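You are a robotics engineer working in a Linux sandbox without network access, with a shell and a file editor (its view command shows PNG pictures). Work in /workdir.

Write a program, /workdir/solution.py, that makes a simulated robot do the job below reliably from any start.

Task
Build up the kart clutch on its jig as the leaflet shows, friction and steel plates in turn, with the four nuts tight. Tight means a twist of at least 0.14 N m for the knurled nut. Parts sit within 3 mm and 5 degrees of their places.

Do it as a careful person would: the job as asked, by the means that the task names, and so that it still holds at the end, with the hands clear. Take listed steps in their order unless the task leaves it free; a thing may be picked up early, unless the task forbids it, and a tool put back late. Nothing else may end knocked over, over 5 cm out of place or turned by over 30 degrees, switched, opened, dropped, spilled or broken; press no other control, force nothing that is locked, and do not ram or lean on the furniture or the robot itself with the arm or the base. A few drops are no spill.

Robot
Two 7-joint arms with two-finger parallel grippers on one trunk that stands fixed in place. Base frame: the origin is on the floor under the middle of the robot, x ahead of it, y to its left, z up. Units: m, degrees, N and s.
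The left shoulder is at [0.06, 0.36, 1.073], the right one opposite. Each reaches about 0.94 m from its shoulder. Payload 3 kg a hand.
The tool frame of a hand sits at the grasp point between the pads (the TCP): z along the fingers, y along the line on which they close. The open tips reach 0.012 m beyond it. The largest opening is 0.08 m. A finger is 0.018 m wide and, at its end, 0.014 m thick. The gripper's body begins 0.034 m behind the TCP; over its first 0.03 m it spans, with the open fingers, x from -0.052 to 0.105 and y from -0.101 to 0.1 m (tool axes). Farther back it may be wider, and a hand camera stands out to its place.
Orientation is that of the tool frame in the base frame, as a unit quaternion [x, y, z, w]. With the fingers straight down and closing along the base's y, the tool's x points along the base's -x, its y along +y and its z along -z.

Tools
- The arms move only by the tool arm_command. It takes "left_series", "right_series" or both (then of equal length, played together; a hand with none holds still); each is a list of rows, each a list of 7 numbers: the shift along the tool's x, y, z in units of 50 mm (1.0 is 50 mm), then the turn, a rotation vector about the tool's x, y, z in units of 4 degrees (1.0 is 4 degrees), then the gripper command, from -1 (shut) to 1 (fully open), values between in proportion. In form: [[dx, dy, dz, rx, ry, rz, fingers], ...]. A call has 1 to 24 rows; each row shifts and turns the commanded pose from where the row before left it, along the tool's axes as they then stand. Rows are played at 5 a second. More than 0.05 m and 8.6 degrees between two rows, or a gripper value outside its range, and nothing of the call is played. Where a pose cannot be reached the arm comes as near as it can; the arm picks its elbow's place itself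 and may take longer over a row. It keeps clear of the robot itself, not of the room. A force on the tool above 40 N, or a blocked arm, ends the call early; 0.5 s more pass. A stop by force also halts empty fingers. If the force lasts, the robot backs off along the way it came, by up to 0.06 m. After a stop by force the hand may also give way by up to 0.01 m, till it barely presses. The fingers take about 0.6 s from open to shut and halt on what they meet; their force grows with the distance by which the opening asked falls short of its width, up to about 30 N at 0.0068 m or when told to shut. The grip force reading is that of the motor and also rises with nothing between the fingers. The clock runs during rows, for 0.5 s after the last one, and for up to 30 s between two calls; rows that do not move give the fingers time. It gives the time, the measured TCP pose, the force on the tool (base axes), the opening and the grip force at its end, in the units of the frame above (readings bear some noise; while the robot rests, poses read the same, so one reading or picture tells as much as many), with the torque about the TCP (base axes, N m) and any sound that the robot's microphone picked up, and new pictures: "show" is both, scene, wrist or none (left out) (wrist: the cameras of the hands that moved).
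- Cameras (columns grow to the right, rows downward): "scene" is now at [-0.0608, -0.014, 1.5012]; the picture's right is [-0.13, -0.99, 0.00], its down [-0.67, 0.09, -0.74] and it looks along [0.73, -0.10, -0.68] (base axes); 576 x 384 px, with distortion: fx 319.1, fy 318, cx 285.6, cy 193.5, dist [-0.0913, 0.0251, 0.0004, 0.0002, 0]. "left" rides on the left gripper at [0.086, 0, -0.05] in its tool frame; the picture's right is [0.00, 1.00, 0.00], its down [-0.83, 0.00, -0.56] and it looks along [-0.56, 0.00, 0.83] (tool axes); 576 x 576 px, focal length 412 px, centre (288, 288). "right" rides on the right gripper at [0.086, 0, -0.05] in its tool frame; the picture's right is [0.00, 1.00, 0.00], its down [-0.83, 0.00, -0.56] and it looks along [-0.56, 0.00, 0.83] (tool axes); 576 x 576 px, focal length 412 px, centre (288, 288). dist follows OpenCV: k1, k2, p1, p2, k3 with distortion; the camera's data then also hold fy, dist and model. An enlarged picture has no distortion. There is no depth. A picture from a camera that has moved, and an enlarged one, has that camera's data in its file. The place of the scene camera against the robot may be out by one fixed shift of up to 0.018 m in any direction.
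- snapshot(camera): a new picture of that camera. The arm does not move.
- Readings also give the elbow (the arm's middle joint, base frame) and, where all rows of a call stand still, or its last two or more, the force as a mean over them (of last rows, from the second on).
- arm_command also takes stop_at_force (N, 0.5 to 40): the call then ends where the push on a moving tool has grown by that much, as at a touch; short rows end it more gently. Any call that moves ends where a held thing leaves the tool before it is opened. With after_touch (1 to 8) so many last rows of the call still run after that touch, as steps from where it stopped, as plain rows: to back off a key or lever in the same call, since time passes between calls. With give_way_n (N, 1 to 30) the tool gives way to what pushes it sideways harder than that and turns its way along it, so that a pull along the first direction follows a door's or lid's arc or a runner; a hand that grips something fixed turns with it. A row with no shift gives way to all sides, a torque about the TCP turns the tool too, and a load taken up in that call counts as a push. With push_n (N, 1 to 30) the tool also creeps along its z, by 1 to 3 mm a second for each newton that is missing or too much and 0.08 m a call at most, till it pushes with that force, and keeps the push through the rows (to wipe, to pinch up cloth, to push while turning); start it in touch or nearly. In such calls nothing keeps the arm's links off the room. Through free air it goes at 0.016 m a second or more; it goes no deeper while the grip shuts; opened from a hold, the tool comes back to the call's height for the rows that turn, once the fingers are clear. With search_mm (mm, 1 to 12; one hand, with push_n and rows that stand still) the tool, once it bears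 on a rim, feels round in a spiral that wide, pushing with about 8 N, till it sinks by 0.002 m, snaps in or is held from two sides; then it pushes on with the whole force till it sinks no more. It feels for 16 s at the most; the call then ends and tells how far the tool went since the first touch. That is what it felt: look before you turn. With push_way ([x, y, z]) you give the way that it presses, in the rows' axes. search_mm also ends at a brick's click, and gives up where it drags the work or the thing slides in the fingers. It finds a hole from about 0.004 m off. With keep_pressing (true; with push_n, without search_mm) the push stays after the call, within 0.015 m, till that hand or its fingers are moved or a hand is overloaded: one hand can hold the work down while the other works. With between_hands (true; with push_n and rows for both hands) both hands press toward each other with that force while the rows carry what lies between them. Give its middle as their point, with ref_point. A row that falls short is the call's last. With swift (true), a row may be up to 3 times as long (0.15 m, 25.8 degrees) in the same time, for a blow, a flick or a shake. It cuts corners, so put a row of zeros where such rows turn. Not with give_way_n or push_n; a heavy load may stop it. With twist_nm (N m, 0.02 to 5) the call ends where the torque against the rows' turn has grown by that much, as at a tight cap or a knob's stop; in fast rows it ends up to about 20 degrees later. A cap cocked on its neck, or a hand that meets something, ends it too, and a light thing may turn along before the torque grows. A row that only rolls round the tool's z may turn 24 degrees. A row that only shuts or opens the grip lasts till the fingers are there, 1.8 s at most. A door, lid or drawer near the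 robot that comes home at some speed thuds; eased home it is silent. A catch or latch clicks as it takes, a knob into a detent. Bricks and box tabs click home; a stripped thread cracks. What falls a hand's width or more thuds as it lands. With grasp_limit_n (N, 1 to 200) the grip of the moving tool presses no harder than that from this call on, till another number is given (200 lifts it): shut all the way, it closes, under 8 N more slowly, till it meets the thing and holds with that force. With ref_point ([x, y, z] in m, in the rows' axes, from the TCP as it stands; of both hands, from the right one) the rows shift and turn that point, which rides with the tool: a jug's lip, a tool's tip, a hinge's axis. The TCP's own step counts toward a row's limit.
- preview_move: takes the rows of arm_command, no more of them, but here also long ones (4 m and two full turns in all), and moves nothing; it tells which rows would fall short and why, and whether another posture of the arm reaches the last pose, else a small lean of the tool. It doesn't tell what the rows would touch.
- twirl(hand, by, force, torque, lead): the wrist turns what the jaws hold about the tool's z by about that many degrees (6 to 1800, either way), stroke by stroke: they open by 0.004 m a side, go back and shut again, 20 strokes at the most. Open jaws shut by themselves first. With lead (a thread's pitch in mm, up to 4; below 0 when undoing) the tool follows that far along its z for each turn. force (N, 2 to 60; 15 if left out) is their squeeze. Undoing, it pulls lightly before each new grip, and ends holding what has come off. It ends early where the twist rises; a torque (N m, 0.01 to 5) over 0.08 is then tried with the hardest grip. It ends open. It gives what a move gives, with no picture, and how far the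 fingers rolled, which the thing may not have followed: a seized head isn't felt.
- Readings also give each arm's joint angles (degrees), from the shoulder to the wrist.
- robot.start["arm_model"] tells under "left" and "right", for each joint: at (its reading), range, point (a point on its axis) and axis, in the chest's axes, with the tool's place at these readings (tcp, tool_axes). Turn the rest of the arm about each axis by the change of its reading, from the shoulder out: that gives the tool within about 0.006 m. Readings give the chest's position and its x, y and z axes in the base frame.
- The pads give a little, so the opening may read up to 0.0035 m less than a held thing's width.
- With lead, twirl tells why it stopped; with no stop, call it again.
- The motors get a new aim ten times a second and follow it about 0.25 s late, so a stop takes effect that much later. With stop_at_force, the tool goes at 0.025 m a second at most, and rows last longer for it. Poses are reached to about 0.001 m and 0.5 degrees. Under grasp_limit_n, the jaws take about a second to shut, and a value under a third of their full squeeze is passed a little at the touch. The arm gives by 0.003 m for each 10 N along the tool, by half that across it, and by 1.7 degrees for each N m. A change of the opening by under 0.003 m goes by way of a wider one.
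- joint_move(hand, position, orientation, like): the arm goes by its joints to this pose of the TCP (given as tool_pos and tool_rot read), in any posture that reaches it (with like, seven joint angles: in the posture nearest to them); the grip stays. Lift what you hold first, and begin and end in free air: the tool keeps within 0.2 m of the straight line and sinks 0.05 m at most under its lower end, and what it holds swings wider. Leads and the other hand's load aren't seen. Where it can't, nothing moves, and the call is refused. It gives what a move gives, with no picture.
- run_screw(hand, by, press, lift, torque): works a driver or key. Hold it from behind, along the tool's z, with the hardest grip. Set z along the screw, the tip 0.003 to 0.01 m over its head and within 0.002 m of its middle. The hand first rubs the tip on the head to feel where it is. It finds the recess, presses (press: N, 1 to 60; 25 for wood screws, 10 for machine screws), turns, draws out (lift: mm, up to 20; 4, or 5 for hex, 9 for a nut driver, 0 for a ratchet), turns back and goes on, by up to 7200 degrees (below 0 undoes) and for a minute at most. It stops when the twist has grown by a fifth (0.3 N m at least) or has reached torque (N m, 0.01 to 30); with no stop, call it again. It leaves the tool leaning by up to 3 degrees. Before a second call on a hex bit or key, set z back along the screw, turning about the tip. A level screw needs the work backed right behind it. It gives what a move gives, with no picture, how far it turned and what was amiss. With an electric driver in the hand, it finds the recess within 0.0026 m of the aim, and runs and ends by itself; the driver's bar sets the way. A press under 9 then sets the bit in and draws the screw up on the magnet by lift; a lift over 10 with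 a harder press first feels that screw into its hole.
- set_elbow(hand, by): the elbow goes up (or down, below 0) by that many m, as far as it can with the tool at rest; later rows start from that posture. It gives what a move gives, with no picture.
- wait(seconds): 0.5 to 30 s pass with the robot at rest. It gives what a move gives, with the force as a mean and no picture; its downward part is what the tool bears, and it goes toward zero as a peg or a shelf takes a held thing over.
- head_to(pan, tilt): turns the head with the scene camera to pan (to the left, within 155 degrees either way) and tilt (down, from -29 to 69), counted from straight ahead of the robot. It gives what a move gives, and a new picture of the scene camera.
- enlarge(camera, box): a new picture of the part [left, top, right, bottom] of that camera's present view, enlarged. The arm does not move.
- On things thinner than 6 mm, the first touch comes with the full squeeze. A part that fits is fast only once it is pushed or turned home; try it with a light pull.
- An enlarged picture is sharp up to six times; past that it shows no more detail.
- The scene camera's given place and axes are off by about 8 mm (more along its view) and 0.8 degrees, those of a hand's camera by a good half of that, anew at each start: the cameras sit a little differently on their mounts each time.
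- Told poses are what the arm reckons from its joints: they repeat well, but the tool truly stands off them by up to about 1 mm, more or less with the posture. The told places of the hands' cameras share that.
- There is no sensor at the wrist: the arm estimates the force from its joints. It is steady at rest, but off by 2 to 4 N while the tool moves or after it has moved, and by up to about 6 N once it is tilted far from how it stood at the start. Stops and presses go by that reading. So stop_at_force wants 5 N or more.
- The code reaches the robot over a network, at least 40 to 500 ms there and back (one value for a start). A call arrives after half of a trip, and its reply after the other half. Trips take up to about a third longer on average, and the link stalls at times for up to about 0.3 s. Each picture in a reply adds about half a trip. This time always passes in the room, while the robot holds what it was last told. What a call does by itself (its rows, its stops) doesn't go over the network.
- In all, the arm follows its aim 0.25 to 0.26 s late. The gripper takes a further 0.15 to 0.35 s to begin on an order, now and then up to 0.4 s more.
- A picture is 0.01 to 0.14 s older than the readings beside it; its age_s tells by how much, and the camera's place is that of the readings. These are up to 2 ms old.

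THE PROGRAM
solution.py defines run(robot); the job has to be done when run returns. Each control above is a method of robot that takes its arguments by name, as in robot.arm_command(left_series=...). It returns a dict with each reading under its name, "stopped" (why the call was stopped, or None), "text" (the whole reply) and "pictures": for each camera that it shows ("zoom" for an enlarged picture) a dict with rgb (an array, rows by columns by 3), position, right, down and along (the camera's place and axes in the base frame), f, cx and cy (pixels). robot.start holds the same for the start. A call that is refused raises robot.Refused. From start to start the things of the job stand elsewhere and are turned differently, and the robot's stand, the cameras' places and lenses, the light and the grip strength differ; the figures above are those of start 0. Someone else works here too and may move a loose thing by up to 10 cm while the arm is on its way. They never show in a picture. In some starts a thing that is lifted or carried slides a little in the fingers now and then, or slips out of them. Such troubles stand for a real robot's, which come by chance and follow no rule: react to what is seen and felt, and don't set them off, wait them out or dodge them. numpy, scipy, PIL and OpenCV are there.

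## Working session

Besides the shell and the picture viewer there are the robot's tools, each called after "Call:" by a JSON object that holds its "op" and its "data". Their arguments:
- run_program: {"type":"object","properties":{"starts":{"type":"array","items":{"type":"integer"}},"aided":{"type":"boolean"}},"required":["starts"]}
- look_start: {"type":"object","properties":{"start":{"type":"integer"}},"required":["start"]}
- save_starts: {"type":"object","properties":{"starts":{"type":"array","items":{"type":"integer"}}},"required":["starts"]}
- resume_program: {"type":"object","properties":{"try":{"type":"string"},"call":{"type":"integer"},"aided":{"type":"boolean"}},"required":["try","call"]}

Start 0 reads:
clock: 0.0
left_tool_pos: [0.6645, 0.1927, 1.0924]
left_tool_rot: [0.001, 1.0, 0.0, 0.0]
left_wrist_force: [0.0, 0.0, 0.0]
left_ft_torque: [0.0, 0.0, 0.0]
left_grip_width: 0.08
left_gripper_force: 0.1
left_joint angles: [10.8, 13.0, 5.2, 98.3, -1.2, 68.7, 16.2]
left_elbow: [0.207, 0.3241, 1.362]
right_tool_pos: [0.5216, -0.2183, 1.0746]
right_tool_rot: [0.0, 1.0, 0.0, 0.0]
right_wrist_force: [0.0, 0.0, 0.0]
right_ft_torque: [0.0, 0.0, 0.0]
right_grip_width: 0.08
right_gripper_force: 0.2
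right_joint angles: [10.2, -11.2, 6.6, 130.6, 1.5, 60.5, 15.9]
right_elbow: [0.0769, -0.3471, 1.3989]
chest position: [-0.0002, -0.0, 1.0728]
chest axes: [[1.0, -0.0004, 0.0], [0.0004, 1.0, 0.0], [0.0, 0.0, 1.0]]
head pan, tilt: [-7.7, 42.6]
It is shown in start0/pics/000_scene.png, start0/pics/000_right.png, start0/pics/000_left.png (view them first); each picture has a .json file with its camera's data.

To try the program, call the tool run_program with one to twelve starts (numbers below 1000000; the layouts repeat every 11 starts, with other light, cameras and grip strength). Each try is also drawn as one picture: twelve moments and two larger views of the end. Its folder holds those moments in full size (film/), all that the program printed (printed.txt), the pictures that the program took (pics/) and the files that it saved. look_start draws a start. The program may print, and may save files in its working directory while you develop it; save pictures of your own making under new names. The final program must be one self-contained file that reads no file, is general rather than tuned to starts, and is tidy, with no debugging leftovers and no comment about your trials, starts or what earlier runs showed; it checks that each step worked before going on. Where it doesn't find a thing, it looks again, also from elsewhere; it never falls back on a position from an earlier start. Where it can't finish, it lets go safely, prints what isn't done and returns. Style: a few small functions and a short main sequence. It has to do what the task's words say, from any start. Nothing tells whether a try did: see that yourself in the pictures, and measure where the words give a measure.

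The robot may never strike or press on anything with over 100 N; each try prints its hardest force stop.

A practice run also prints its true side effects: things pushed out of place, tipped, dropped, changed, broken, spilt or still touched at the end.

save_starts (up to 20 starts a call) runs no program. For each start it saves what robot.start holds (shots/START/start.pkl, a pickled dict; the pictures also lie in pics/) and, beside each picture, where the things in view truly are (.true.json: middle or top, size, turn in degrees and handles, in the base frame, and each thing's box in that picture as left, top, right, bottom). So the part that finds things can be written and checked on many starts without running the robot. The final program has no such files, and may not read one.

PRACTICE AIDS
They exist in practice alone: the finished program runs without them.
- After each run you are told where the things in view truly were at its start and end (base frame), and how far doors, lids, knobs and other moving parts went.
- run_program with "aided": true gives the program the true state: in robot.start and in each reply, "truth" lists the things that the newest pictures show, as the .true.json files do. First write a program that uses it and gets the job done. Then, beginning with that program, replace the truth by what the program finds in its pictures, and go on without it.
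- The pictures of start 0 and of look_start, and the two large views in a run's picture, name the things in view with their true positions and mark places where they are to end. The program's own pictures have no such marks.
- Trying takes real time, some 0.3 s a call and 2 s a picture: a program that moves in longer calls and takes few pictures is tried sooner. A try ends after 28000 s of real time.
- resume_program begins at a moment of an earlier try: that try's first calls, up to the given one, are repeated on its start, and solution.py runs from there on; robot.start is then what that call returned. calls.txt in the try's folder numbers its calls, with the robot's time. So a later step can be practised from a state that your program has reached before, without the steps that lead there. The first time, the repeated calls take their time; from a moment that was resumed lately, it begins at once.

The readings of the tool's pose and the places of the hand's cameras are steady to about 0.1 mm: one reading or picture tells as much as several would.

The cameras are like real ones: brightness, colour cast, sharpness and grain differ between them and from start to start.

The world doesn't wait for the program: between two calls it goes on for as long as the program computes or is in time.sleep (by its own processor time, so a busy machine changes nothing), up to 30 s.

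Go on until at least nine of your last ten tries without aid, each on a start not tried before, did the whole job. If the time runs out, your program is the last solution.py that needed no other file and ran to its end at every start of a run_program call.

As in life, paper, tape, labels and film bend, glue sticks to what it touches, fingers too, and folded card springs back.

```bash
cd /workdir; ls -laR . | head -50; for f in start0/pics/*.json; do echo $f; cat $f; echo; done; nproc; free -g; python3 -c "import cv2, scipy, numpy; print(cv2.__version__, scipy.__version__, numpy.__version__)"
```

```text
.:
total 16
drwxr-xr-x  4 agent agent 4096 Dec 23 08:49 .
drwxr-xr-x 22 root  root  4096 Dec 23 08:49 ..
drwxr-xr-x  2 agent agent 4096 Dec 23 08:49 pics
drwxr-xr-x  3 agent agent 4096 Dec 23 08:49 start0

./pics:
total 8
drwxr-xr-x 2 agent agent 4096 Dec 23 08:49 .
drwxr-xr-x 4 agent agent 4096 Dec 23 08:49 ..

./start0:
total 12
drwxr-xr-x 3 agent agent 4096 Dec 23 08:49 .
drwxr-xr-x 4 agent agent 4096 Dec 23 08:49 ..
drwxr-xr-x 2 agent agent 4096 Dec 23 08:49 pics

./start0/pics:
total 1232
drwxr-xr-x 2 agent agent   4096 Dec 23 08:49 .
drwxr-xr-x 3 agent agent   4096 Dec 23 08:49 ..
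-rw-r--r-- 1 agent agent    195 Jan  1  1970 000_left.json
-rw-r--r-- 1 agent agent 462181 Jan  1  1970 000_left.png
-rw-r--r-- 1 agent agent    193 Jan  1  1970 000_right.json
-rw-r--r-- 1 agent agent 475475 Jan  1  1970 000_right.png
-rw-r--r-- 1 agent agent    276 Jan  1  1970 000_scene.json
-rw-r--r-- 1 agent agent 296705 Jan  1  1970 000_scene.png
start0/pics/000_left.json
{"position": [0.5784, 0.1923, 1.1428], "right": [0.0009, 1.0, 0.0005], "down": [0.8273, -0.001, 0.5618], "along": [0.5618, -0.0001, -0.8273], "f": 412.0, "cx": 288.0, "cy": 288.0, "age_s": 0.015}
start0/pics/000_right.json
{"position": [0.4357, -0.2186, 1.1251], "right": [-0.0004, 1.0, 0.0004], "down": [0.827, 0.0001, 0.5623], "along": [0.5623, 0.0006, -0.827], "f": 412.0, "cx": 288.0, "cy": 288.0, "age_s": 0.04}
start0/pics/000_scene.json
{"position": [-0.0608, -0.014, 1.5012], "right": [-0.1348, -0.9909, 0.0], "down": [-0.6708, 0.0913, -0.736], "along": [0.7293, -0.0992, -0.677], "f": 319.1, "cx": 285.6, "cy": 193.5, "fy": 318.0, "dist": [-0.0913, 0.0251, 0.0004, 0.0002, 0], "model": "radial", "age_s": 0.043}
2
               total        used        free      shared  buff/cache   available
Mem:               3           0           3           0           0           3
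Swap:              0           0           0
4.12.0 1.16.1 2.3.5
```

View /workdir/start0/pics/000_scene.png

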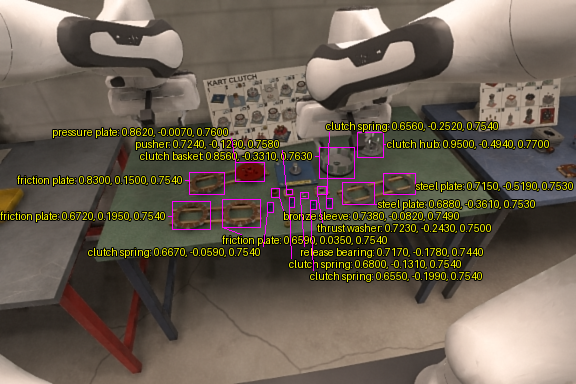

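View /workdir/start0/pics/000_right.png

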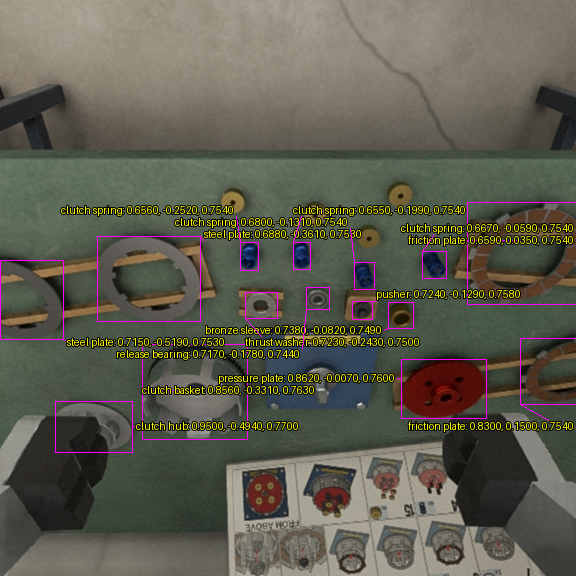

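View /workdir/start0/pics/000_left.png

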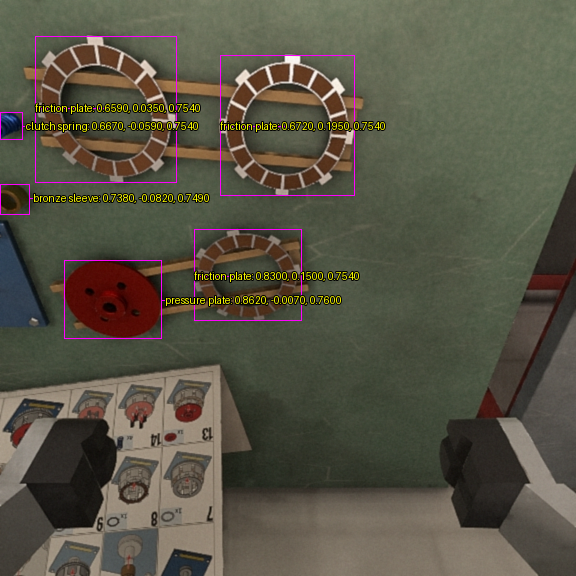

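Call:
{"op": "save_starts", "data": {"starts": [0,1,2,3,4,5,6,7,8,9,10]}}

```text
shots/0: start.pkl, pics/000_scene.true.json, pics/000_right.true.json, pics/000_left.true.json
shots/1: start.pkl, pics/000_scene.true.json, pics/000_right.true.json, pics/000_left.true.json
shots/2: start.pkl, pics/000_scene.true.json, pics/000_right.true.json, pics/000_left.true.json
shots/3: start.pkl, pics/000_scene.true.json, pics/000_right.true.json, pics/000_left.true.json
shots/4: start.pkl, pics/000_scene.true.json, pics/000_right.true.json, pics/000_left.true.json
shots/5: start.pkl, pics/000_scene.true.json, pics/000_right.true.json, pics/000_left.true.json
shots/6: start.pkl, pics/000_scene.true.json, pics/000_right.true.json, pics/000_left.true.json
shots/7: start.pkl, pics/000_scene.true.json, pics/000_right.true.json, pics/000_left.true.json
shots/8: start.pkl, pics/000_scene.true.json, pics/000_right.true.json, pics/000_left.true.json
shots/9: start.pkl, pics/000_scene.true.json, pics/000_right.true.json, pics/000_left.true.json
shots/10: start.pkl, pics/000_scene.true.json, pics/000_right.true.json, pics/000_left.true.json
```

Call:
{"op": "look_start", "data": {"start": 1}}

```text
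clock: 0.0
left_tool_pos: [0.6597, 0.1933, 1.003]
left_tool_rot: [0.0, 1.0, 0.0, 0.0]
left_wrist_force: [0.0, 0.0, 0.0]
left_ft_torque: [0.0, 0.0, 0.0]
left_grip_width: 0.0801
left_gripper_force: 0.1
left_joint angles: [11.3, 16.5, 4.6, 107.0, -1.6, 56.6, 16.5]
left_elbow: [0.224, 0.3211, 1.3531]
right_tool_pos: [0.5682, -0.2219, 1.0195]
right_tool_rot: [0.001, 1.0, 0.0, 0.0]
right_wrist_force: [0.0, 0.0, 0.0]
right_ft_torque: [0.0, 0.0, 0.0]
right_grip_width: 0.0801
right_gripper_force: 0.0
right_joint angles: [8.5, -0.2, 6.7, 126.8, 0.0, 53.4, 15.2]
right_elbow: [0.138, -0.3389, 1.389]
chest position: [-0.0, 0.0001, 1.0729]
chest axes: [[1.0, -0.0004, 0.0], [0.0004, 1.0, 0.0], [0.0, 0.0, 1.0]]
head pan, tilt: [-4.2, 41.8]
pictures: runs/002_start1/pics/000_scene.png, runs/002_start1/pics/000_right.png, runs/002_start1/pics/000_left.png
```

```bash
cd /workdir; ls -R shots/0 runs; cat shots/0/pics/000_scene.true.json; echo; cat shots/0/pics/000_right.true.json; python3 -c "
import pickle
d=pickle.load(open('shots/0/start.pkl','rb'))
for k,v in d.items():
    if k=='pictures':
        for c,p in v.items(): print(c,{a:(b if a!='rgb' else b.shape) for a,b in p.items()})
    else: print(k,v)
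"
```

```text
runs:
002_start1

runs/002_start1:
pics

runs/002_start1/pics:
000_left.json
000_left.png
000_right.json
000_right.png
000_scene.json
000_scene.png

shots/0:
pics
start.pkl

shots/0/pics:
000_left.json
000_left.png
000_left.true.json
000_right.json
000_right.png
000_right.true.json
000_scene.json
000_scene.png
000_scene.true.json
{"time_s": 0.0, "things": [{"name": "bronze sleeve", "centre": [0.738, -0.082, 0.749], "size": [0.025, 0.025, 0.018], "yaw": -93.0, "tilt": 0, "foot_top_z": [0.74, 0.758], "box": [271, 188, 279, 197]}, {"name": "clutch basket", "centre": [0.856, -0.331, 0.763], "size": [0.126, 0.126, 0.047], "yaw": -112.0, "tilt": 0, "foot_top_z": [0.74, 0.787], "box": [319, 147, 354, 178]}, {"name": "thrust washer", "centre": [0.723, -0.243, 0.75], "size": [0.036, 0.036, 0.003], "yaw": -93.0, "tilt": 0, "foot_top_z": [0.749, 0.752], "box": [317, 186, 327, 194]}, {"name": "clutch hub", "centre": [0.95, -0.494, 0.77], "size": [0.108, 0.108, 0.06], "yaw": -79.0, "tilt": 0, "foot_top_z": [0.74, 0.8], "box": [357, 132, 383, 157]}, {"name": "friction plate", "centre": [0.659, 0.035, 0.754], "size": [0.12, 0.12, 0.004], "yaw": -95.0, "tilt": 0, "foot_top_z": [0.752, 0.755], "box": [222, 199, 260, 227]}, {"name": "steel plate", "centre": [0.688, -0.361, 0.753], "size": [0.108, 0.108, 0.002], "yaw": -80.0, "tilt": 0, "foot_top_z": [0.752, 0.754], "box": [342, 182, 374, 204]}, {"name": "friction plate", "centre": [0.672, 0.195, 0.754], "size": [0.12, 0.12, 0.004], "yaw": -95.0, "tilt": 0, "foot_top_z": [0.752, 0.755], "box": [172, 201, 210, 229]}, {"name": "steel plate", "centre": [0.715, -0.519, 0.753], "size": [0.108, 0.108, 0.002], "yaw": -80.0, "tilt": 0, "foot_top_z": [0.752, 0.754], "box": [383, 173, 415, 194]}, {"name": "friction plate", "centre": [0.83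, 0.15, 0.754], "size": [0.12, 0.12, 0.004], "yaw": -79.0, "tilt": 0, "foot_top_z": [0.752, 0.755], "box": [189, 172, 224, 194]}, {"name": "pusher", "centre": [0.724, -0.129, 0.758], "size": [0.022, 0.022, 0.02], "yaw": -91.0, "tilt": 0, "foot_top_z": [0.748, 0.768], "box": [286, 189, 292, 194]}, {"name": "release bearing", "centre": [0.717, -0.178, 0.744], "size": [0.026, 0.026, 0.008], "yaw": -101.0, "tilt": 0, "foot_top_z": [0.74, 0.748], "box": [300, 192, 308, 198]}, {"name": "pressure plate", "centre": [0.862, -0.007, 0.76], "size": [0.108, 0.108, 0.016], "yaw": -79.0, "tilt": 0, "foot_top_z": [0.752, 0.768], "box": [235, 162, 264, 181]}, {"name": "clutch spring", "centre": [0.667, -0.059, 0.754], "size": [0.017, 0.017, 0.028], "yaw": -96.0, "tilt": 0, "foot_top_z": [0.74, 0.768], "box": [267, 202, 273, 212]}, {"name": "clutch spring", "centre": [0.68, -0.131, 0.754], "size": [0.017, 0.017, 0.028], "yaw": -96.0, "tilt": 0, "foot_top_z": [0.74, 0.768], "box": [289, 197, 294, 207]}, {"name": "clutch spring", "centre": [0.655, -0.199, 0.754], "size": [0.017, 0.017, 0.028], "yaw": -80.0, "tilt": 0, "foot_top_z": [0.74, 0.768], "box": [310, 200, 316, 209]}, {"name": "clutch spring", "centre": [0.656, -0.252, 0.754], "size": [0.017, 0.017, 0.028], "yaw": -100.0, "tilt": 0, "foot_top_z": [0.74, 0.768], "box": [326, 198, 332, 208]}]}
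{"time_s": 0.0, "things": [{"name": "bronze sleeve", "centre": [0.738, -0.082, 0.749], "size": [0.025, 0.025, 0.018], "yaw": -93.0, "tilt": 0, "foot_top_z": [0.74, 0.758], "box": [388, 302, 413, 328]}, {"name": "clutch basket", "centre": [0.856, -0.331, 0.763], "size": [0.126, 0.126, 0.047], "yaw": -112.0, "tilt": 0, "foot_top_z": [0.74, 0.787], "box": [142, 344, 247, 439]}, {"name": "thrust washer", "centre": [0.723, -0.243, 0.75], "size": [0.036, 0.036, 0.003], "yaw": -93.0, "tilt": 0, "foot_top_z": [0.749, 0.752], "box": [245, 292, 277, 318]}, {"name": "clutch hub", "centre": [0.95, -0.494, 0.77], "size": [0.108, 0.108, 0.06], "yaw": -79.0, "tilt": 0, "foot_top_z": [0.74, 0.8], "box": [55, 401, 132, 452]}, {"name": "friction plate", "centre": [0.659, 0.035, 0.754], "size": [0.12, 0.12, 0.004], "yaw": -95.0, "tilt": 0, "foot_top_z": [0.752, 0.755], "box": [467, 202, 576, 304]}, {"name": "steel plate", "centre": [0.688, -0.361, 0.753], "size": [0.108, 0.108, 0.002], "yaw": -80.0, "tilt": 0, "foot_top_z": [0.752, 0.754], "box": [97, 236, 200, 321]}, {"name": "friction plate", "centre": [0.672, 0.195, 0.754], "size": [0.12, 0.12, 0.004], "yaw": -95.0, "tilt": 0, "foot_top_z": [0.752, 0.755]}, {"name": "steel plate", "centre": [0.715, -0.519, 0.753], "size": [0.108, 0.108, 0.002], "yaw": -80.0, "tilt": 0, "foot_top_z": [0.752, 0.754], "box": [0, 260, 63, 339]}, {"name": "friction plate", "centre": [0.83, 0.15, 0.754], "size": [0.12, 0.12, 0.004], "yaw": -79.0, "tilt": 0, "foot_top_z": [0.752, 0.755], "box": [520, 338, 576, 404]}, {"name": "pusher", "centre": [0.724, -0.129, 0.758], "size": [0.022, 0.022, 0.02], "yaw": -91.0, "tilt": 0, "foot_top_z": [0.748, 0.768], "box": [352, 301, 372, 319]}, {"name": "release bearing", "centre": [0.717, -0.178, 0.744], "size": [0.026, 0.026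, 0.008], "yaw": -101.0, "tilt": 0, "foot_top_z": [0.74, 0.748], "box": [306, 287, 329, 309]}, {"name": "pressure plate", "centre": [0.862, -0.007, 0.76], "size": [0.108, 0.108, 0.016], "yaw": -79.0, "tilt": 0, "foot_top_z": [0.752, 0.768], "box": [401, 359, 486, 418]}, {"name": "clutch spring", "centre": [0.667, -0.059, 0.754], "size": [0.017, 0.017, 0.028], "yaw": -96.0, "tilt": 0, "foot_top_z": [0.74, 0.768], "box": [422, 251, 446, 278]}, {"name": "clutch spring", "centre": [0.68, -0.131, 0.754], "size": [0.017, 0.017, 0.028], "yaw": -96.0, "tilt": 0, "foot_top_z": [0.74, 0.768], "box": [354, 262, 374, 289]}, {"name": "clutch spring", "centre": [0.655, -0.199, 0.754], "size": [0.017, 0.017, 0.028], "yaw": -80.0, "tilt": 0, "foot_top_z": [0.74, 0.768], "box": [293, 242, 310, 269]}, {"name": "clutch spring", "centre": [0.656, -0.252, 0.754], "size": [0.017, 0.017, 0.028], "yaw": -100.0, "tilt": 0, "foot_top_z": [0.74, 0.768], "box": [240, 242, 258, 270]}]}stopped None
text clock: 0.0
left_tool_pos: [0.6645, 0.1927, 1.0924]
left_tool_rot: [0.001, 1.0, 0.0, 0.0]
left_wrist_force: [0.0, 0.0, 0.0]
left_ft_torque: [0.0, 0.0, 0.0]
left_grip_width: 0.08
left_gripper_force: 0.1
left_joint angles: [10.8, 13.0, 5.2, 98.3, -1.2, 68.7, 16.2]
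left_elbow: [0.207, 0.3241, 1.362]
right_tool_pos: [0.5216, -0.2183, 1.0746]
right_tool_rot: [0.0, 1.0, 0.0, 0.0]
right_wrist_force: [0.0, 0.0, 0.0]
right_ft_torque: [0.0, 0.0, 0.0]
right_grip_width: 0.08
right_gripper_force: 0.2
right_joint angles: [10.2, -11.2, 6.6, 130.6, 1.5, 60.5, 15.9]
right_elbow: [0.0769, -0.3471, 1.3989]
chest position: [-0.0002, -0.0, 1.0728]
chest axes: [[1.0, -0.0004, 0.0], [0.0004, 1.0, 0.0], [0.0, 0.0, 1.0]]
head pan, tilt: [-7.7, 42.6]
clock 0.0
left_tool_pos [0.6645, 0.1927, 1.0924]
left_tool_rot [0.001, 1.0, 0.0, 0.0]
left_wrist_force [0.0, 0.0, 0.0]
left_ft_torque [0.0, 0.0, 0.0]
left_grip_width 0.08
left_gripper_force 0.1
left_joint angles [10.8, 13.0, 5.2, 98.3, -1.2, 68.7, 16.2]
left_elbow [0.207, 0.3241, 1.362]
right_tool_pos [0.5216, -0.2183, 1.0746]
right_tool_rot [0.0, 1.0, 0.0, 0.0]
right_wrist_force [0.0, 0.0, 0.0]
right_ft_torque [0.0, 0.0, 0.0]
right_grip_width 0.08
right_gripper_force 0.2
right_joint angles [10.2, -11.2, 6.6, 130.6, 1.5, 60.5, 15.9]
right_elbow [0.0769, -0.3471, 1.3989]
chest position [-0.0002, -0.0, 1.0728]
chest axes [[1.0, -0.0004, 0.0], [0.0004, 1.0, 0.0], [0.0, 0.0, 1.0]]
head pan, tilt [-7.7, 42.6]
scene {'position': array([-0.0608, -0.014 ,  1.5012]), 'right': array([-0.1348, -0.9909,  0.    ]), 'down': array([-0.6708,  0.0913, -0.736 ]), 'along': array([ 0.7293, -0.0992, -0.677 ]), 'f': 319.1, 'cx': 285.6, 'cy': 193.5, 'fy': 318.0, 'dist': array([-0.0913,  0.0251,  0.0004,  0.0002,  0.    ]), 'model': 'radial', 'age_s': 0.043, 'rgb': (384, 576, 3)}
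right {'position': array([ 0.4357, -0.2186,  1.1251]), 'right': array([-4.e-04,  1.e+00,  4.e-04]), 'down': array([8.270e-01, 1.000e-04, 5.623e-01]), 'along': array([ 5.623e-01,  6.000e-04, -8.270e-01]), 'f': 412.0, 'cx': 288.0, 'cy': 288.0, 'age_s': 0.04, 'rgb': (576, 576, 3)}
left {'position': array([0.5784, 0.1923, 1.1428]), 'right': array([9.e-04, 1.e+00, 5.e-04]), 'down': array([ 0.8273, -0.001 ,  0.5618]), 'along': array([ 5.618e-01, -1.000e-04, -8.273e-01]), 'f': 412.0, 'cx': 288.0, 'cy': 288.0, 'age_s': 0.015, 'rgb': (576, 576, 3)}
arm_model {'left': {'at': [10.78, 13.05, 5.16, 98.34, -1.25, 68.71, 16.2], 'range': [[-164.0, 164.0], [-99.0, 99.0], [-164.0, 164.0], [6.0, 174.0], [-164.0, 164.0], [-33.0, 179.0], [-209.0, 119.0]], 'point': [[0.06, 0.36, 0.0], [0.06, 0.36, 0.0], [0.1301, 0.3467, 0.3078], [0.2073, 0.3244, 0.2893], [0.58, 0.2175, 0.2265], [0.58, 0.2175, 0.2265], [0.6644, 0.1929, 0.1194]], 'axis': [[0.0, 0.0, -1.0], [0.1871, 0.9823, 0.0], [-0.2217, 0.0422, -0.9742], [0.2724, 0.962, -0.0203], [-0.8942, 0.2609, 0.3637], [0.2801, 0.96, 0.0], [0.0006, -0.0002, 1.0]], 'slides': [False, False, False, False, False, False, False], 'tcp': [0.6644, 0.1929, 0.0194], 'tool_axes': [[-1.0, 0.0011, 0.0006], [0.0011, 1.0, 0.0002], [-0.0006, 0.0002, -1.0]]}, 'right': {'at': [10.25, -11.17, 6.55, 130.58, 1.46, 60.53, 15.94], 'range': [[-164.0, 164.0], [-99.0, 99.0], [-164.0, 164.0], [6.0, 174.0], [-164.0, 164.0], [-33.0, 179.0], [-209.0, 119.0]], 'point': [[0.06, -0.36, 0.0], [0.06, -0.36, 0.0], [-0.0002, -0.3709, 0.31], [0.0772, -0.3473, 0.3259], [0.4371, -0.2422, 0.2087], [0.4371, -0.2422, 0.2087], [0.5217, -0.218, 0.1017]], 'axis': [[0.0, 0.0, 1.0], [-0.1779, 0.984, 0.0], [-0.1906, -0.0345, 0.9811], [-0.2869, 0.9577, -0.0221], [0.837, 0.2394, -0.4921], [-0.2749, 0.9615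, 0.0001], [-0.0001, 0.0001, -1.0]], 'slides': [False, False, False, False, False, False, False], 'tcp': [0.5217, -0.218, 0.0017], 'tool_axes': [[-1.0, -0.0002, 0.0001], [-0.0002, 1.0, 0.0001], [-0.0001, 0.0001, -1.0]]}}
```

View /workdir/runs/002_start1/pics/000_scene.png

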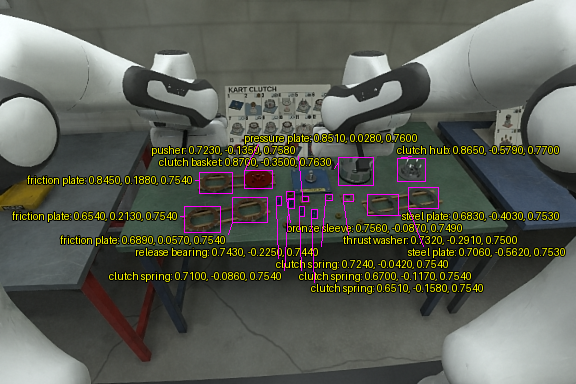

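```bash
cd /workdir; mkdir -p tmp; cat > tmp/m.py <<'E'
import pickle, cv2, numpy as np, json
ims=[]
for s in range(11):
    d=pickle.load(open(f'shots/{s}/start.pkl','rb'))
    im=d['pictures']['scene']['rgb'][60:270,110:490]
    im=cv2.resize(im,None,fx=1.6,fy=1.6,interpolation=cv2.INTER_CUBIC)
    cv2.putText(im,str(s),(5,25),0,1,(255,255,0),2)
    ims.append(im)
    print(s,d['left_tool_pos'],d['right_tool_pos'],d['head pan, tilt'], d['chest position'])
    t=json.load(open(f'shots/{s}/pics/000_scene.true.json'))
    print('   ',[(x['name'][-6:],x['centre'],x['yaw']) for x in t['things']])
ims.append(ims[0]*0)
M=np.vstack([np.hstack(ims[i*3:i*3+3]) for i in range(4)])
cv2.imwrite('tmp/m.png',M[...,::-1])
E
python3 tmp/m.py
cat > solution.py <<'E'
import numpy as np, cv2
def run(robot):
    for i in range(1):
        r=robot.arm_command(left_series=[[0.3,0.9,-0.2,0,0,0,1]]*6,right_series=[[0,-0.9,-0.2,0,0,0,1]]*6,show='scene')
        print(r['text'])
    print(r.keys())
    r=robot.enlarge(camera='scene',box=[195,60,345,160])
    print(r['text'], {k:(v if k!='rgb' else v.shape) for k,v in r['pictures']['zoom'].items()})
    for b in ([195,60,285,120],[260,60,350,120],[195,105,285,165],[260,105,350,165],[470,70,570,137]):
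        r=robot.enlarge(camera='scene',box=b)
E
```

```text
0 [0.6645, 0.1927, 1.0924] [0.5216, -0.2183, 1.0746] [-7.7, 42.6] [-0.0002, -0.0, 1.0728]
    [('sleeve', [0.738, -0.082, 0.749], -93.0), ('basket', [0.856, -0.331, 0.763], -112.0), ('washer', [0.723, -0.243, 0.75], -93.0), ('ch hub', [0.95, -0.494, 0.77], -79.0), (' plate', [0.659, 0.035, 0.754], -95.0), (' plate', [0.688, -0.361, 0.753], -80.0), (' plate', [0.672, 0.195, 0.754], -95.0), (' plate', [0.715, -0.519, 0.753], -80.0), (' plate', [0.83, 0.15, 0.754], -79.0), ('pusher', [0.724, -0.129, 0.758], -91.0), ('earing', [0.717, -0.178, 0.744], -101.0), (' plate', [0.862, -0.007, 0.76], -79.0), ('spring', [0.667, -0.059, 0.754], -96.0), ('spring', [0.68, -0.131, 0.754], -96.0), ('spring', [0.655, -0.199, 0.754], -80.0), ('spring', [0.656, -0.252, 0.754], -100.0)]
1 [0.6597, 0.1933, 1.003] [0.5682, -0.2219, 1.0195] [-4.2, 41.8] [-0.0, 0.0001, 1.0729]
    [('sleeve', [0.756, -0.087, 0.749], -73.0), ('basket', [0.87, -0.35, 0.763], -84.0), ('washer', [0.732, -0.291, 0.75], -90.0), ('ch hub', [0.865, -0.579, 0.77], -93.0), (' plate', [0.689, 0.057, 0.754], -77.0), (' plate', [0.683, -0.403, 0.753], -82.0), (' plate', [0.654, 0.213, 0.754], -77.0), (' plate', [0.706, -0.562, 0.753], -82.0), (' plate', [0.845, 0.188, 0.754], -88.0), ('pusher', [0.723, -0.135, 0.758], -90.0), ('earing', [0.743, -0.225, 0.744], -67.0), (' plate', [0.851, 0.028, 0.76], -88.0), ('spring', [0.724, -0.042, 0.754], -66.0), ('spring', [0.67, -0.117, 0.754], -107.0), ('spring', [0.71, -0.086, 0.754], -81.0), ('spring', [0.651, -0.158, 0.754], -99.0)]
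2 [0.5946, 0.2379, 1.0787] [0.553, -0.304, 1.0826] [-9.5, 43.7] [0.0001, -0.0003, 1.0731]
    [('sleeve', [0.731, -0.071, 0.749], -73.0), ('basket', [0.853, -0.342, 0.763], -108.0), ('washer', [0.72, -0.24, 0.75], -90.0), ('ch hub', [0.913, -0.534, 0.77], -54.0), (' plate', [0.652, 0.037, 0.754], -96.0), (' plate', [0.662, -0.356, 0.753], -83.0), (' plate', [0.669, 0.196, 0.754], -96.0), (' plate', [0.681, -0.515, 0.753], -83.0), (' plate', [0.839, 0.177, 0.754], -83.0), ('pusher', [0.713, -0.122, 0.758], -90.0), ('earing', [0.71, -0.176, 0.744], -81.0), (' plate', [0.859, 0.019, 0.76], -83.0), ('spring', [0.672, -0.08, 0.754], -95.0), ('spring', [0.746, -0.014, 0.754], -94.0), ('spring', [0.657, -0.187, 0.754], -82.0), ('spring', [0.749, -0.173, 0.754], -80.0)]
3 [0.4764, 0.1974, 1.0741] [0.5694, -0.2222, 1.0323] [-3.8, 43.1] [0.0, 0.0001, 1.073]
    [('sleeve', [0.862, -0.079, 0.749], -98.0), ('basket', [0.856, -0.327, 0.763], -121.0), ('washer', [0.723, -0.244, 0.75], -79.0), ('ch hub', [0.86, -0.58, 0.77], -75.0), (' plate', [0.679, 0.044, 0.754], -81.0), (' plate', [0.647, -0.386, 0.753], -87.0), (' plate', [0.653, 0.202, 0.754], -81.0), (' plate', [0.655, -0.545, 0.753], -87.0), (' plate', [0.82, 0.239, 0.754], -82.0), ('pusher', [0.718, -0.107, 0.758], -86.0), ('earing', [0.788, -0.074, 0.744], -59.0), (' plate', [0.843, 0.08, 0.76], -82.0), ('spring', [0.717, -0.173, 0.754], -101.0), ('spring', [0.665, -0.127, 0.754], -75.0), ('spring', [0.655, -0.216, 0.754], -81.0), ('spring', [0.678, -0.168, 0.754], -109.0)]
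4 [0.6482, 0.2252, 1.0175] [0.5894, -0.2372, 1.1054] [-8.7, 42.6] [0.0001, -0.0001, 1.073]
    [('sleeve', [0.727, -0.073, 0.749], -102.0), ('basket', [0.847, -0.317, 0.763], -107.0), ('washer', [0.72, -0.24, 0.75], -90.0), ('ch hub', [0.832, -0.515, 0.77], -59.0), (' plate', [0.722, 0.057, 0.754], -81.0), (' plate', [0.664, -0.374, 0.753], -87.0), (' plate', [0.697, 0.215, 0.754], -81.0), (' plate', [0.671, -0.534, 0.753], -87.0), (' plate', [0.881, 0.205, 0.754], -91.0), ('pusher', [0.735, -0.133, 0.758], -86.0), ('earing', [0.713, -0.185, 0.744], -92.0), (' plate', [0.879, 0.045, 0.76], -91.0), ('spring', [0.677, -0.08, 0.754], -81.0), ('spring', [0.671, -0.152, 0.754], -67.0), ('spring', [0.651, -0.19, 0.754], -80.0), ('spring', [0.658, -0.253, 0.754], -82.0)]
5 [0.4807, 0.2086, 1.0955] [0.5429, -0.206, 1.0122] [-4.4, 42.3] [0.0001, -0.0001, 1.073]
    [('sleeve', [0.708, -0.049, 0.749], -74.0), ('basket', [0.856, -0.36, 0.763], -64.0), ('washer', [0.727, -0.249, 0.75], -98.0), ('ch hub', [0.817, -0.551, 0.77], -112.0), (' plate', [0.677, 0.073, 0.754], -92.0), (' plate', [0.639, -0.39, 0.753], -90.0), (' plate', [0.683, 0.233, 0.754], -92.0), (' plate', [0.639, -0.55, 0.753], -90.0), (' plate', [0.833, 0.134, 0.754], -80.0), ('pusher', [0.716, -0.12, 0.758], -76.0), ('earing', [0.739, -0.185, 0.744], -94.0), (' plate', [0.862, -0.023, 0.76], -80.0), ('spring', [0.652, -0.032, 0.754], -96.0), ('spring', [0.662, -0.12, 0.754], -91.0), ('spring', [0.752, -0.074, 0.754], -88.0), ('spring', [0.725, -0.372, 0.754], -116.0)]
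6 [0.6611, 0.2156, 1.065] [0.4732, -0.2697, 1.0701] [-9.6, 43.6] [-0.0, 0.0001, 1.0731]
    [('sleeve', [0.749, -0.043, 0.749], -124.0), ('basket', [0.864, -0.356, 0.763], -72.0), ('washer', [0.735, -0.31, 0.75], -95.0), ('ch hub', [0.839, -0.536, 0.77], -98.0), (' plate', [0.644, 0.044, 0.754], -94.0), (' plate', [0.637, -0.357, 0.753], -89.0), (' plate', [0.655, 0.204, 0.754], -94.0), (' plate', [0.64, -0.517, 0.753], -89.0), (' plate', [0.843, 0.177, 0.754], -90.0), ('pusher', [0.725, -0.129, 0.758], -87.0), ('earing', [0.728, -0.238, 0.744], -103.0), (' plate', [0.842, 0.017, 0.76], -90.0), ('spring', [0.681, -0.087, 0.754], -85.0), ('spring', [0.68, -0.133, 0.754], -58.0), ('spring', [0.781, -0.091, 0.754], -74.0), ('spring', [0.675, -0.247, 0.754], -113.0)]
7 [0.6273, 0.1745, 1.0259] [0.4992, -0.2885, 1.0383] [-5.0, 41.7] [-0.0001, 0.0001, 1.0729]
    [('sleeve', [0.747, -0.079, 0.749], -84.0), ('basket', [0.889, -0.363, 0.763], -103.0), ('washer', [0.72, -0.292, 0.75], -113.0), ('ch hub', [0.878, -0.526, 0.77], -112.0), (' plate', [0.656, 0.051, 0.754], -95.0), (' plate', [0.66, -0.415, 0.753], -67.0), (' plate', [0.669, 0.211, 0.754], -95.0), (' plate', [0.722, -0.563, 0.753], -67.0), (' plate', [0.827, 0.142, 0.754], -84.0), ('pusher', [0.724, -0.141, 0.758], -94.0), ('earing', [0.747, -0.194, 0.744], -57.0), (' plate', [0.844, -0.017, 0.76], -84.0), ('spring', [0.679, -0.07, 0.754], -75.0), ('spring', [0.675, -0.13, 0.754], -70.0), ('spring', [0.663, -0.2, 0.754], -89.0), ('spring', [0.667, -0.271, 0.754], -109.0)]
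8 [0.5044, 0.129, 1.0957] [0.6098, -0.3057, 1.0805] [-5.6, 43.0] [0.0001, -0.0002, 1.0731]
    [('sleeve', [0.722, -0.087, 0.749], -82.0), ('basket', [0.835, -0.337, 0.763], -108.0), ('washer', [0.718, -0.25, 0.75], -95.0), ('ch hub', [0.832, -0.507, 0.77], -64.0), (' plate', [0.665, 0.014, 0.754], -87.0), (' plate', [0.677, -0.424, 0.753], -90.0), (' plate', [0.657, 0.174, 0.754], -87.0), (' plate', [0.676, -0.584, 0.753], -90.0), (' plate', [0.828, 0.167, 0.754], -92.0), ('pusher', [0.735, -0.135, 0.758], -85.0), ('earing', [0.709, -0.183, 0.744], -87.0), (' plate', [0.822, 0.007, 0.76], -92.0), ('spring', [0.672, -0.107, 0.754], -93.0), ('spring', [0.661, -0.15, 0.754], -90.0), ('spring', [0.671, -0.208, 0.754], -94.0), ('spring', [0.7, -0.308, 0.754], -104.0)]
9 [0.5059, 0.203, 1.0683] [0.4857, -0.2454, 1.1007] [-13.4, 42.9] [-0.0, -0.0001, 1.073]
    [('sleeve', [0.755, -0.089, 0.749], -96.0), ('basket', [0.811, -0.394, 0.763], -86.0), ('washer', [0.724, -0.259, 0.75], -87.0), ('ch hub', [0.819, -0.534, 0.77], -91.0), (' plate', [0.67, 0.019, 0.754], -88.0), (' plate', [0.651, -0.384, 0.753], -93.0), (' plate', [0.665, 0.179, 0.754], -88.0), (' plate', [0.643, -0.544, 0.753], -93.0), (' plate', [0.826, 0.167, 0.754], -78.0), ('pusher', [0.725, -0.142, 0.758], -90.0), ('earing', [0.751, -0.192, 0.744], -92.0), (' plate', [0.861, 0.01, 0.76], -78.0), ('spring', [0.653, -0.101, 0.754], -113.0), ('spring', [0.791, -0.267, 0.754], -100.0), ('spring', [0.671, -0.168, 0.754], -110.0), ('spring', [0.651, -0.27, 0.754], -82.0)]
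10 [0.6037, 0.2079, 1.0972] [0.5303, -0.2261, 1.0811] [-7.9, 42.9] [0.0001, 0.0001, 1.0731]
    [('sleeve', [0.754, -0.091, 0.749], -107.0), ('basket', [0.856, -0.385, 0.763], -89.0), ('washer', [0.72, -0.24, 0.75], -90.0), ('ch hub', [0.881, -0.56, 0.77], -92.0), (' plate', [0.658, 0.023, 0.754], -91.0), (' plate', [0.646, -0.351, 0.753], -79.0), (' plate', [0.659, 0.183, 0.754], -91.0), (' plate', [0.675, -0.508, 0.753], -79.0), (' plate', [0.826, 0.158, 0.754], -92.0), ('pusher', [0.721, -0.14, 0.758], -93.0), ('earing', [0.725, -0.188, 0.744], -90.0), (' plate', [0.821, -0.002, 0.76], -92.0), ('spring', [0.697, -0.096, 0.754], -112.0), ('spring', [0.677, -0.155, 0.754], -103.0), ('spring', [0.782, -0.294, 0.754], -66.0), ('spring', [0.669, -0.235, 0.754], -80.0)]
```

Call:
{"op": "run_program", "data": {"starts": [0]}}

```text
start 0: the program ran to its end; ended at 4 s after 7 calls; force stops 0; side effects: none; picture: runs/003_start0/film.png
truly, at the start (base frame, m): bronze sleeve middle [0.738, -0.082, 0.749], turned -93.0 degrees; clutch basket middle [0.856, -0.331, 0.763], turned -112.0 degrees; thrust washer middle [0.723, -0.243, 0.75], turned -93.0 degrees; clutch hub middle [0.95, -0.494, 0.77], turned -79.0 degrees; friction plate middle [0.659, 0.035, 0.754], turned -95.0 degrees; steel plate middle [0.688, -0.361, 0.753], turned -80.0 degrees; friction plate middle [0.672, 0.195, 0.754], turned -95.0 degrees; steel plate middle [0.715, -0.519, 0.753], turned -80.0 degrees; friction plate middle [0.83, 0.15, 0.754], turned -79.0 degrees; pusher middle [0.724, -0.129, 0.758], turned -91.0 degrees; release bearing middle [0.717, -0.178, 0.744], turned -101.0 degrees; pressure plate middle [0.862, -0.007, 0.76], turned -79.0 degrees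; clutch spring middle [0.667, -0.059, 0.754], turned -96.0 degrees; clutch spring middle [0.68, -0.131, 0.754], turned -96.0 degrees; clutch spring middle [0.655, -0.199, 0.754], turned -80.0 degrees; clutch spring middle [0.656, -0.252, 0.754], turned -100.0 degrees
truly, at the end (base frame, m): bronze sleeve middle [0.738, -0.082, 0.749], turned -93.0 degrees; clutch basket middle [0.856, -0.331, 0.763], turned -112.0 degrees; thrust washer middle [0.723, -0.243, 0.75], turned -93.0 degrees; clutch hub middle [0.95, -0.494, 0.77], turned -79.0 degrees; friction plate middle [0.659, 0.035, 0.754], turned -95.0 degrees; steel plate middle [0.688, -0.361, 0.753], turned -80.0 degrees; friction plate middle [0.672, 0.195, 0.754], turned -95.0 degrees; steel plate middle [0.715, -0.519, 0.753], turned -80.0 degrees; friction plate middle [0.83, 0.15, 0.754], turned -79.0 degrees; pusher middle [0.724, -0.129, 0.758], turned -91.0 degrees; release bearing middle [0.717, -0.178, 0.744], turned -101.0 degrees; pressure plate middle [0.862, -0.007, 0.76], turned -79.0 degrees; clutch spring middle [0.667, -0.059, 0.754], turned -96.0 degrees; clutch spring middle [0.68, -0.131, 0.754], turned -96.0 degrees; clutch spring middle [0.655, -0.199, 0.754], turned -80.0 degrees; clutch spring middle [0.656, -0.252, 0.754], turned -100.0 degrees
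clock: 2.5
left_tool_pos: [0.5753, 0.4627, 1.1526]
left_tool_rot: [0.001, 1.0, 0.0, 0.0]
left_wrist_force: [0.5, 0.6, -1.0]
left_ft_torque: [-0.01, -0.11, -0.15]
left_grip_width: 0.08
left_gripper_force: 0.1
left_joint angles: [-3.4, -6.5, -7.5, 113.9, -0.9, 72.6, -10.7]
left_elbow: [0.1051, 0.3731, 1.3961]
right_tool_pos: [0.5214, -0.488, 1.1346]
right_tool_rot: [0.0, 1.0, 0.0, 0.0]
right_wrist_force: [-0.3, -0.4, 1.4]
right_ft_torque: [-0.03, -0.1, -0.01]
right_grip_width: 0.08
right_gripper_force: 0.1
right_joint angles: [-2.5, -14.5, -11.9, 124.8, -3.2, 69.5, -12.9]
right_elbow: [0.058, -0.3768, 1.3988]
left joints allow a turn about the tool's z of: [200.0, -130.0]
right joints allow a turn about the tool's z of: [130.0, -200.0]
chest position: [-0.0003, -0.0, 1.0728]
chest axes: [[1.0, 0.0, 0.0001], [0.0, 1.0, 0.0], [-0.0001, 0.0, 1.0]]
head pan, tilt: [-7.7, 42.6]
dict_keys(['stopped', 'text', 'clock', 'left_tool_pos', 'left_tool_rot', 'left_wrist_force', 'left_ft_torque', 'left_grip_width', 'left_gripper_force', 'left_joint angles', 'left_elbow', 'right_tool_pos', 'right_tool_rot', 'right_wrist_force', 'right_ft_torque', 'right_grip_width', 'right_gripper_force', 'right_joint angles', 'right_elbow', "left joints allow a turn about the tool's z of", "right joints allow a turn about the tool's z of", 'chest position', 'chest axes', 'head pan, tilt', 'pictures'])
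3.71 times; it has an f, cx and cy of its own {'position': array([-0.0608, -0.014 ,  1.5012]), 'right': array([-0.1344, -0.9909,  0.    ]), 'down': array([-0.6709,  0.091 , -0.736 ]), 'along': array([ 0.7293, -0.099 , -0.677 ]), 'f': 1183.1, 'cx': 347.7, 'cy': 508.6, 'age_s': 0.042, 'rgb': (384, 576, 3)}
```

View /workdir/tmp/m.png

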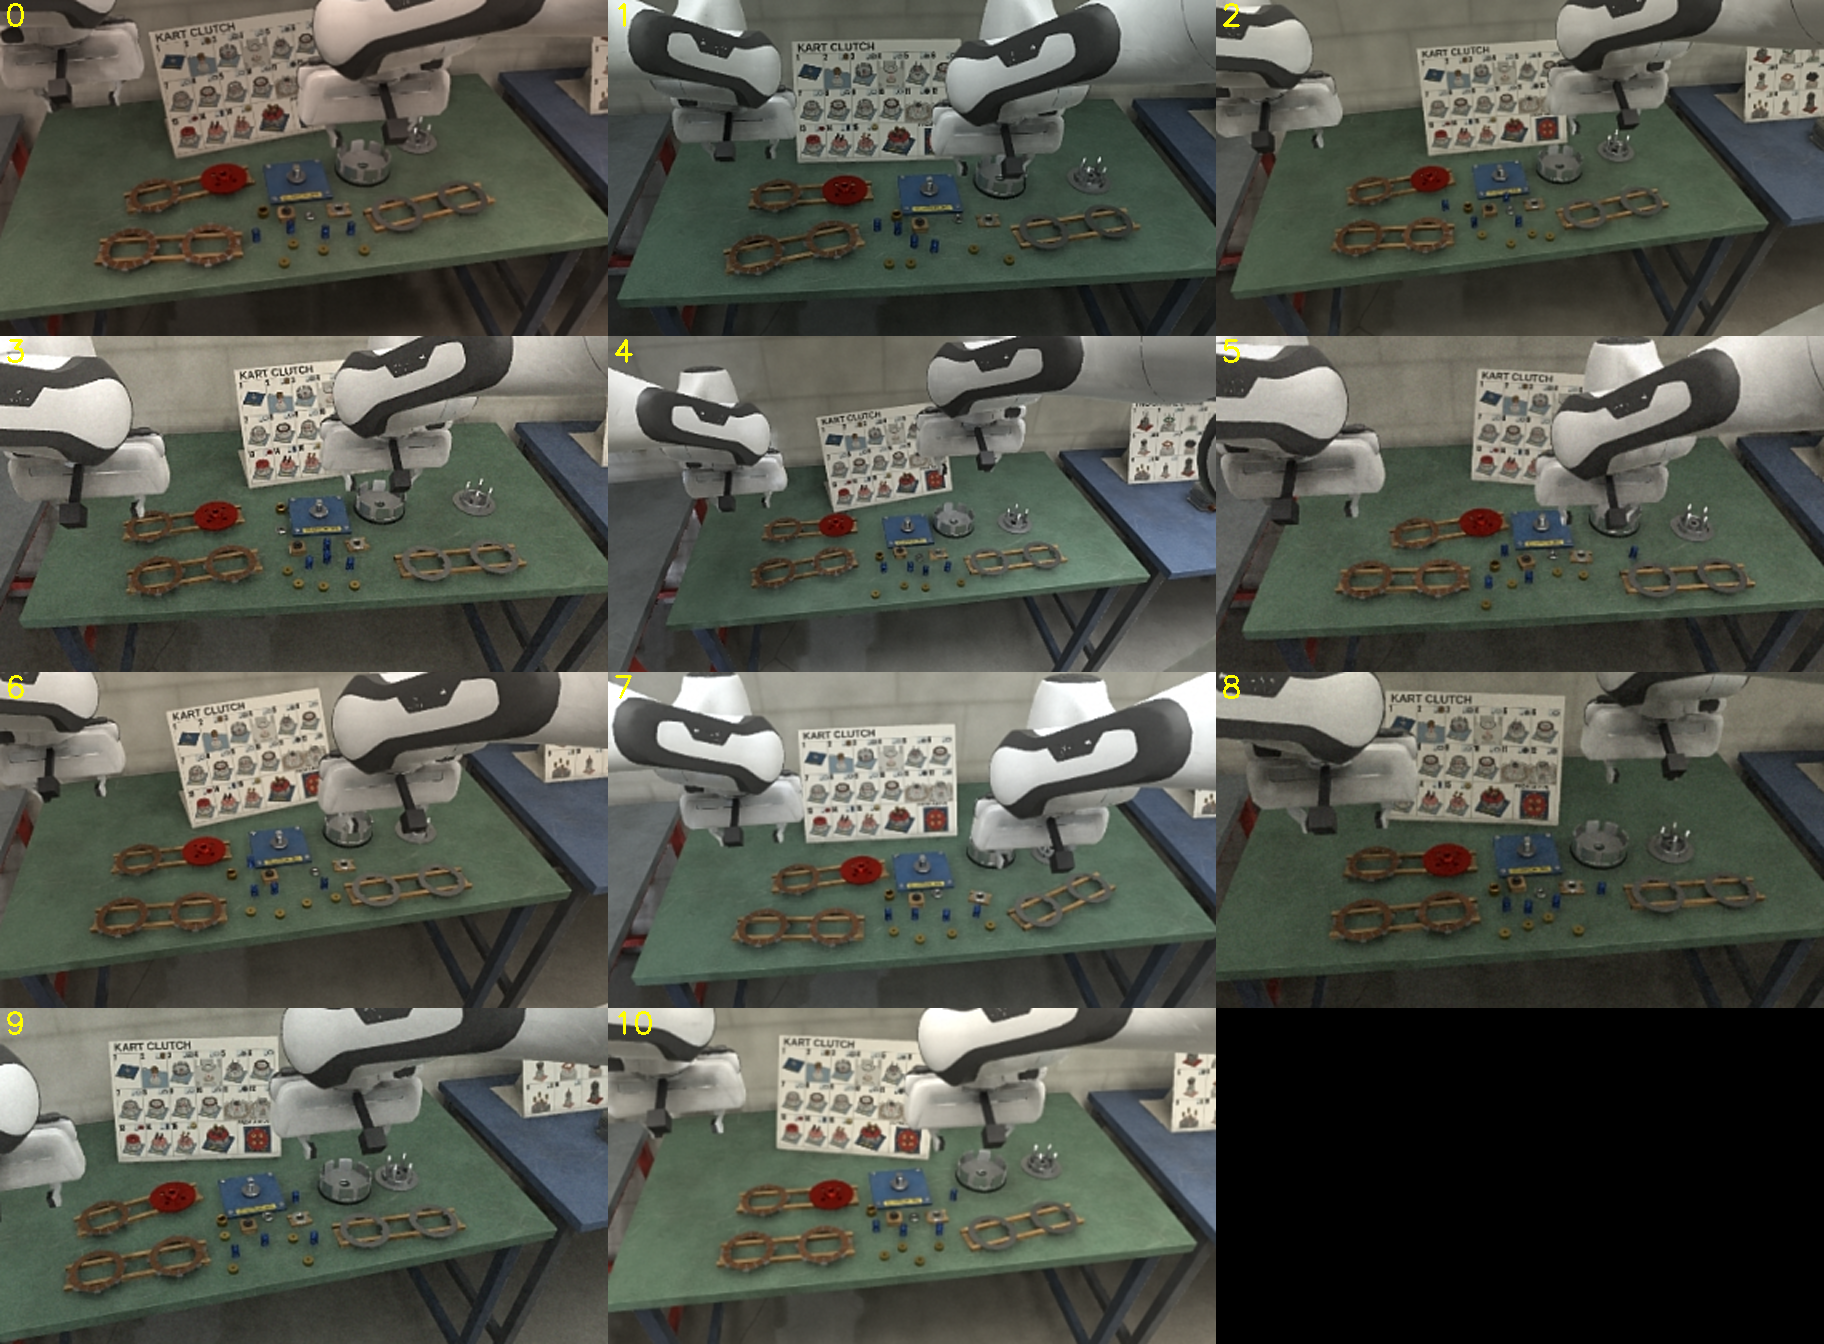

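```bash
cd /workdir; ls -R runs/003_start0; cat runs/003_start0/calls.txt
```

```text
runs/003_start0:
calls.txt
film
film.png
pics
printed.txt
solution.py

runs/003_start0/film:
00_0s.png
01_0s.png
02_0s.png
03_3s.png
04_3s.png
05_3s.png
06_3s.png
07_3s.png
08_3s.png
09_4s.png
10_4s.png
11_4s.png

runs/003_start0/pics:
000_left.json
000_left.png
000_right.json
000_right.png
000_scene.json
000_scene.png
001_scene.json
001_scene.png
002_zoom.json
002_zoom.png
003_zoom.json
003_zoom.png
004_zoom.json
004_zoom.png
005_zoom.json
005_zoom.png
006_zoom.json
006_zoom.png
007_zoom.json
007_zoom.png
1 2.5 s arm_command
2 2.7 s enlarge
3 2.9 s enlarge
4 3.0 s enlarge
5 3.1 s enlarge
6 3.3 s enlarge
7 3.5 s enlarge
```

View /workdir/runs/003_start0/pics/002_zoom.png

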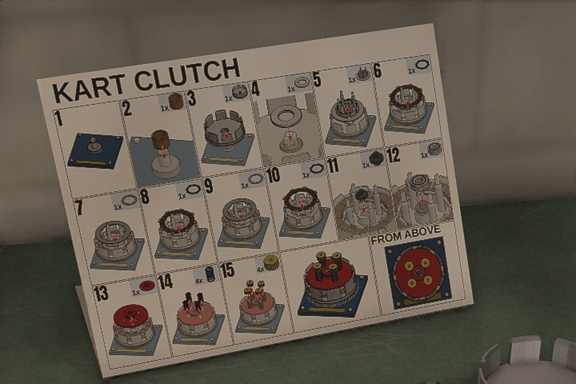

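```bash
cd /workdir; python3 -c "
import cv2,numpy as np
I=[cv2.imread(f'runs/003_start0/pics/00{i}_zoom.png') for i in (3,4,5,6)]
cv2.imwrite('tmp/a.png',cv2.resize(np.vstack([np.hstack(I[:2]),np.hstack(I[2:])]),None,fx=1.5,fy=1.5,interpolation=cv2.INTER_CUBIC))"
```

```text
(no output)
```

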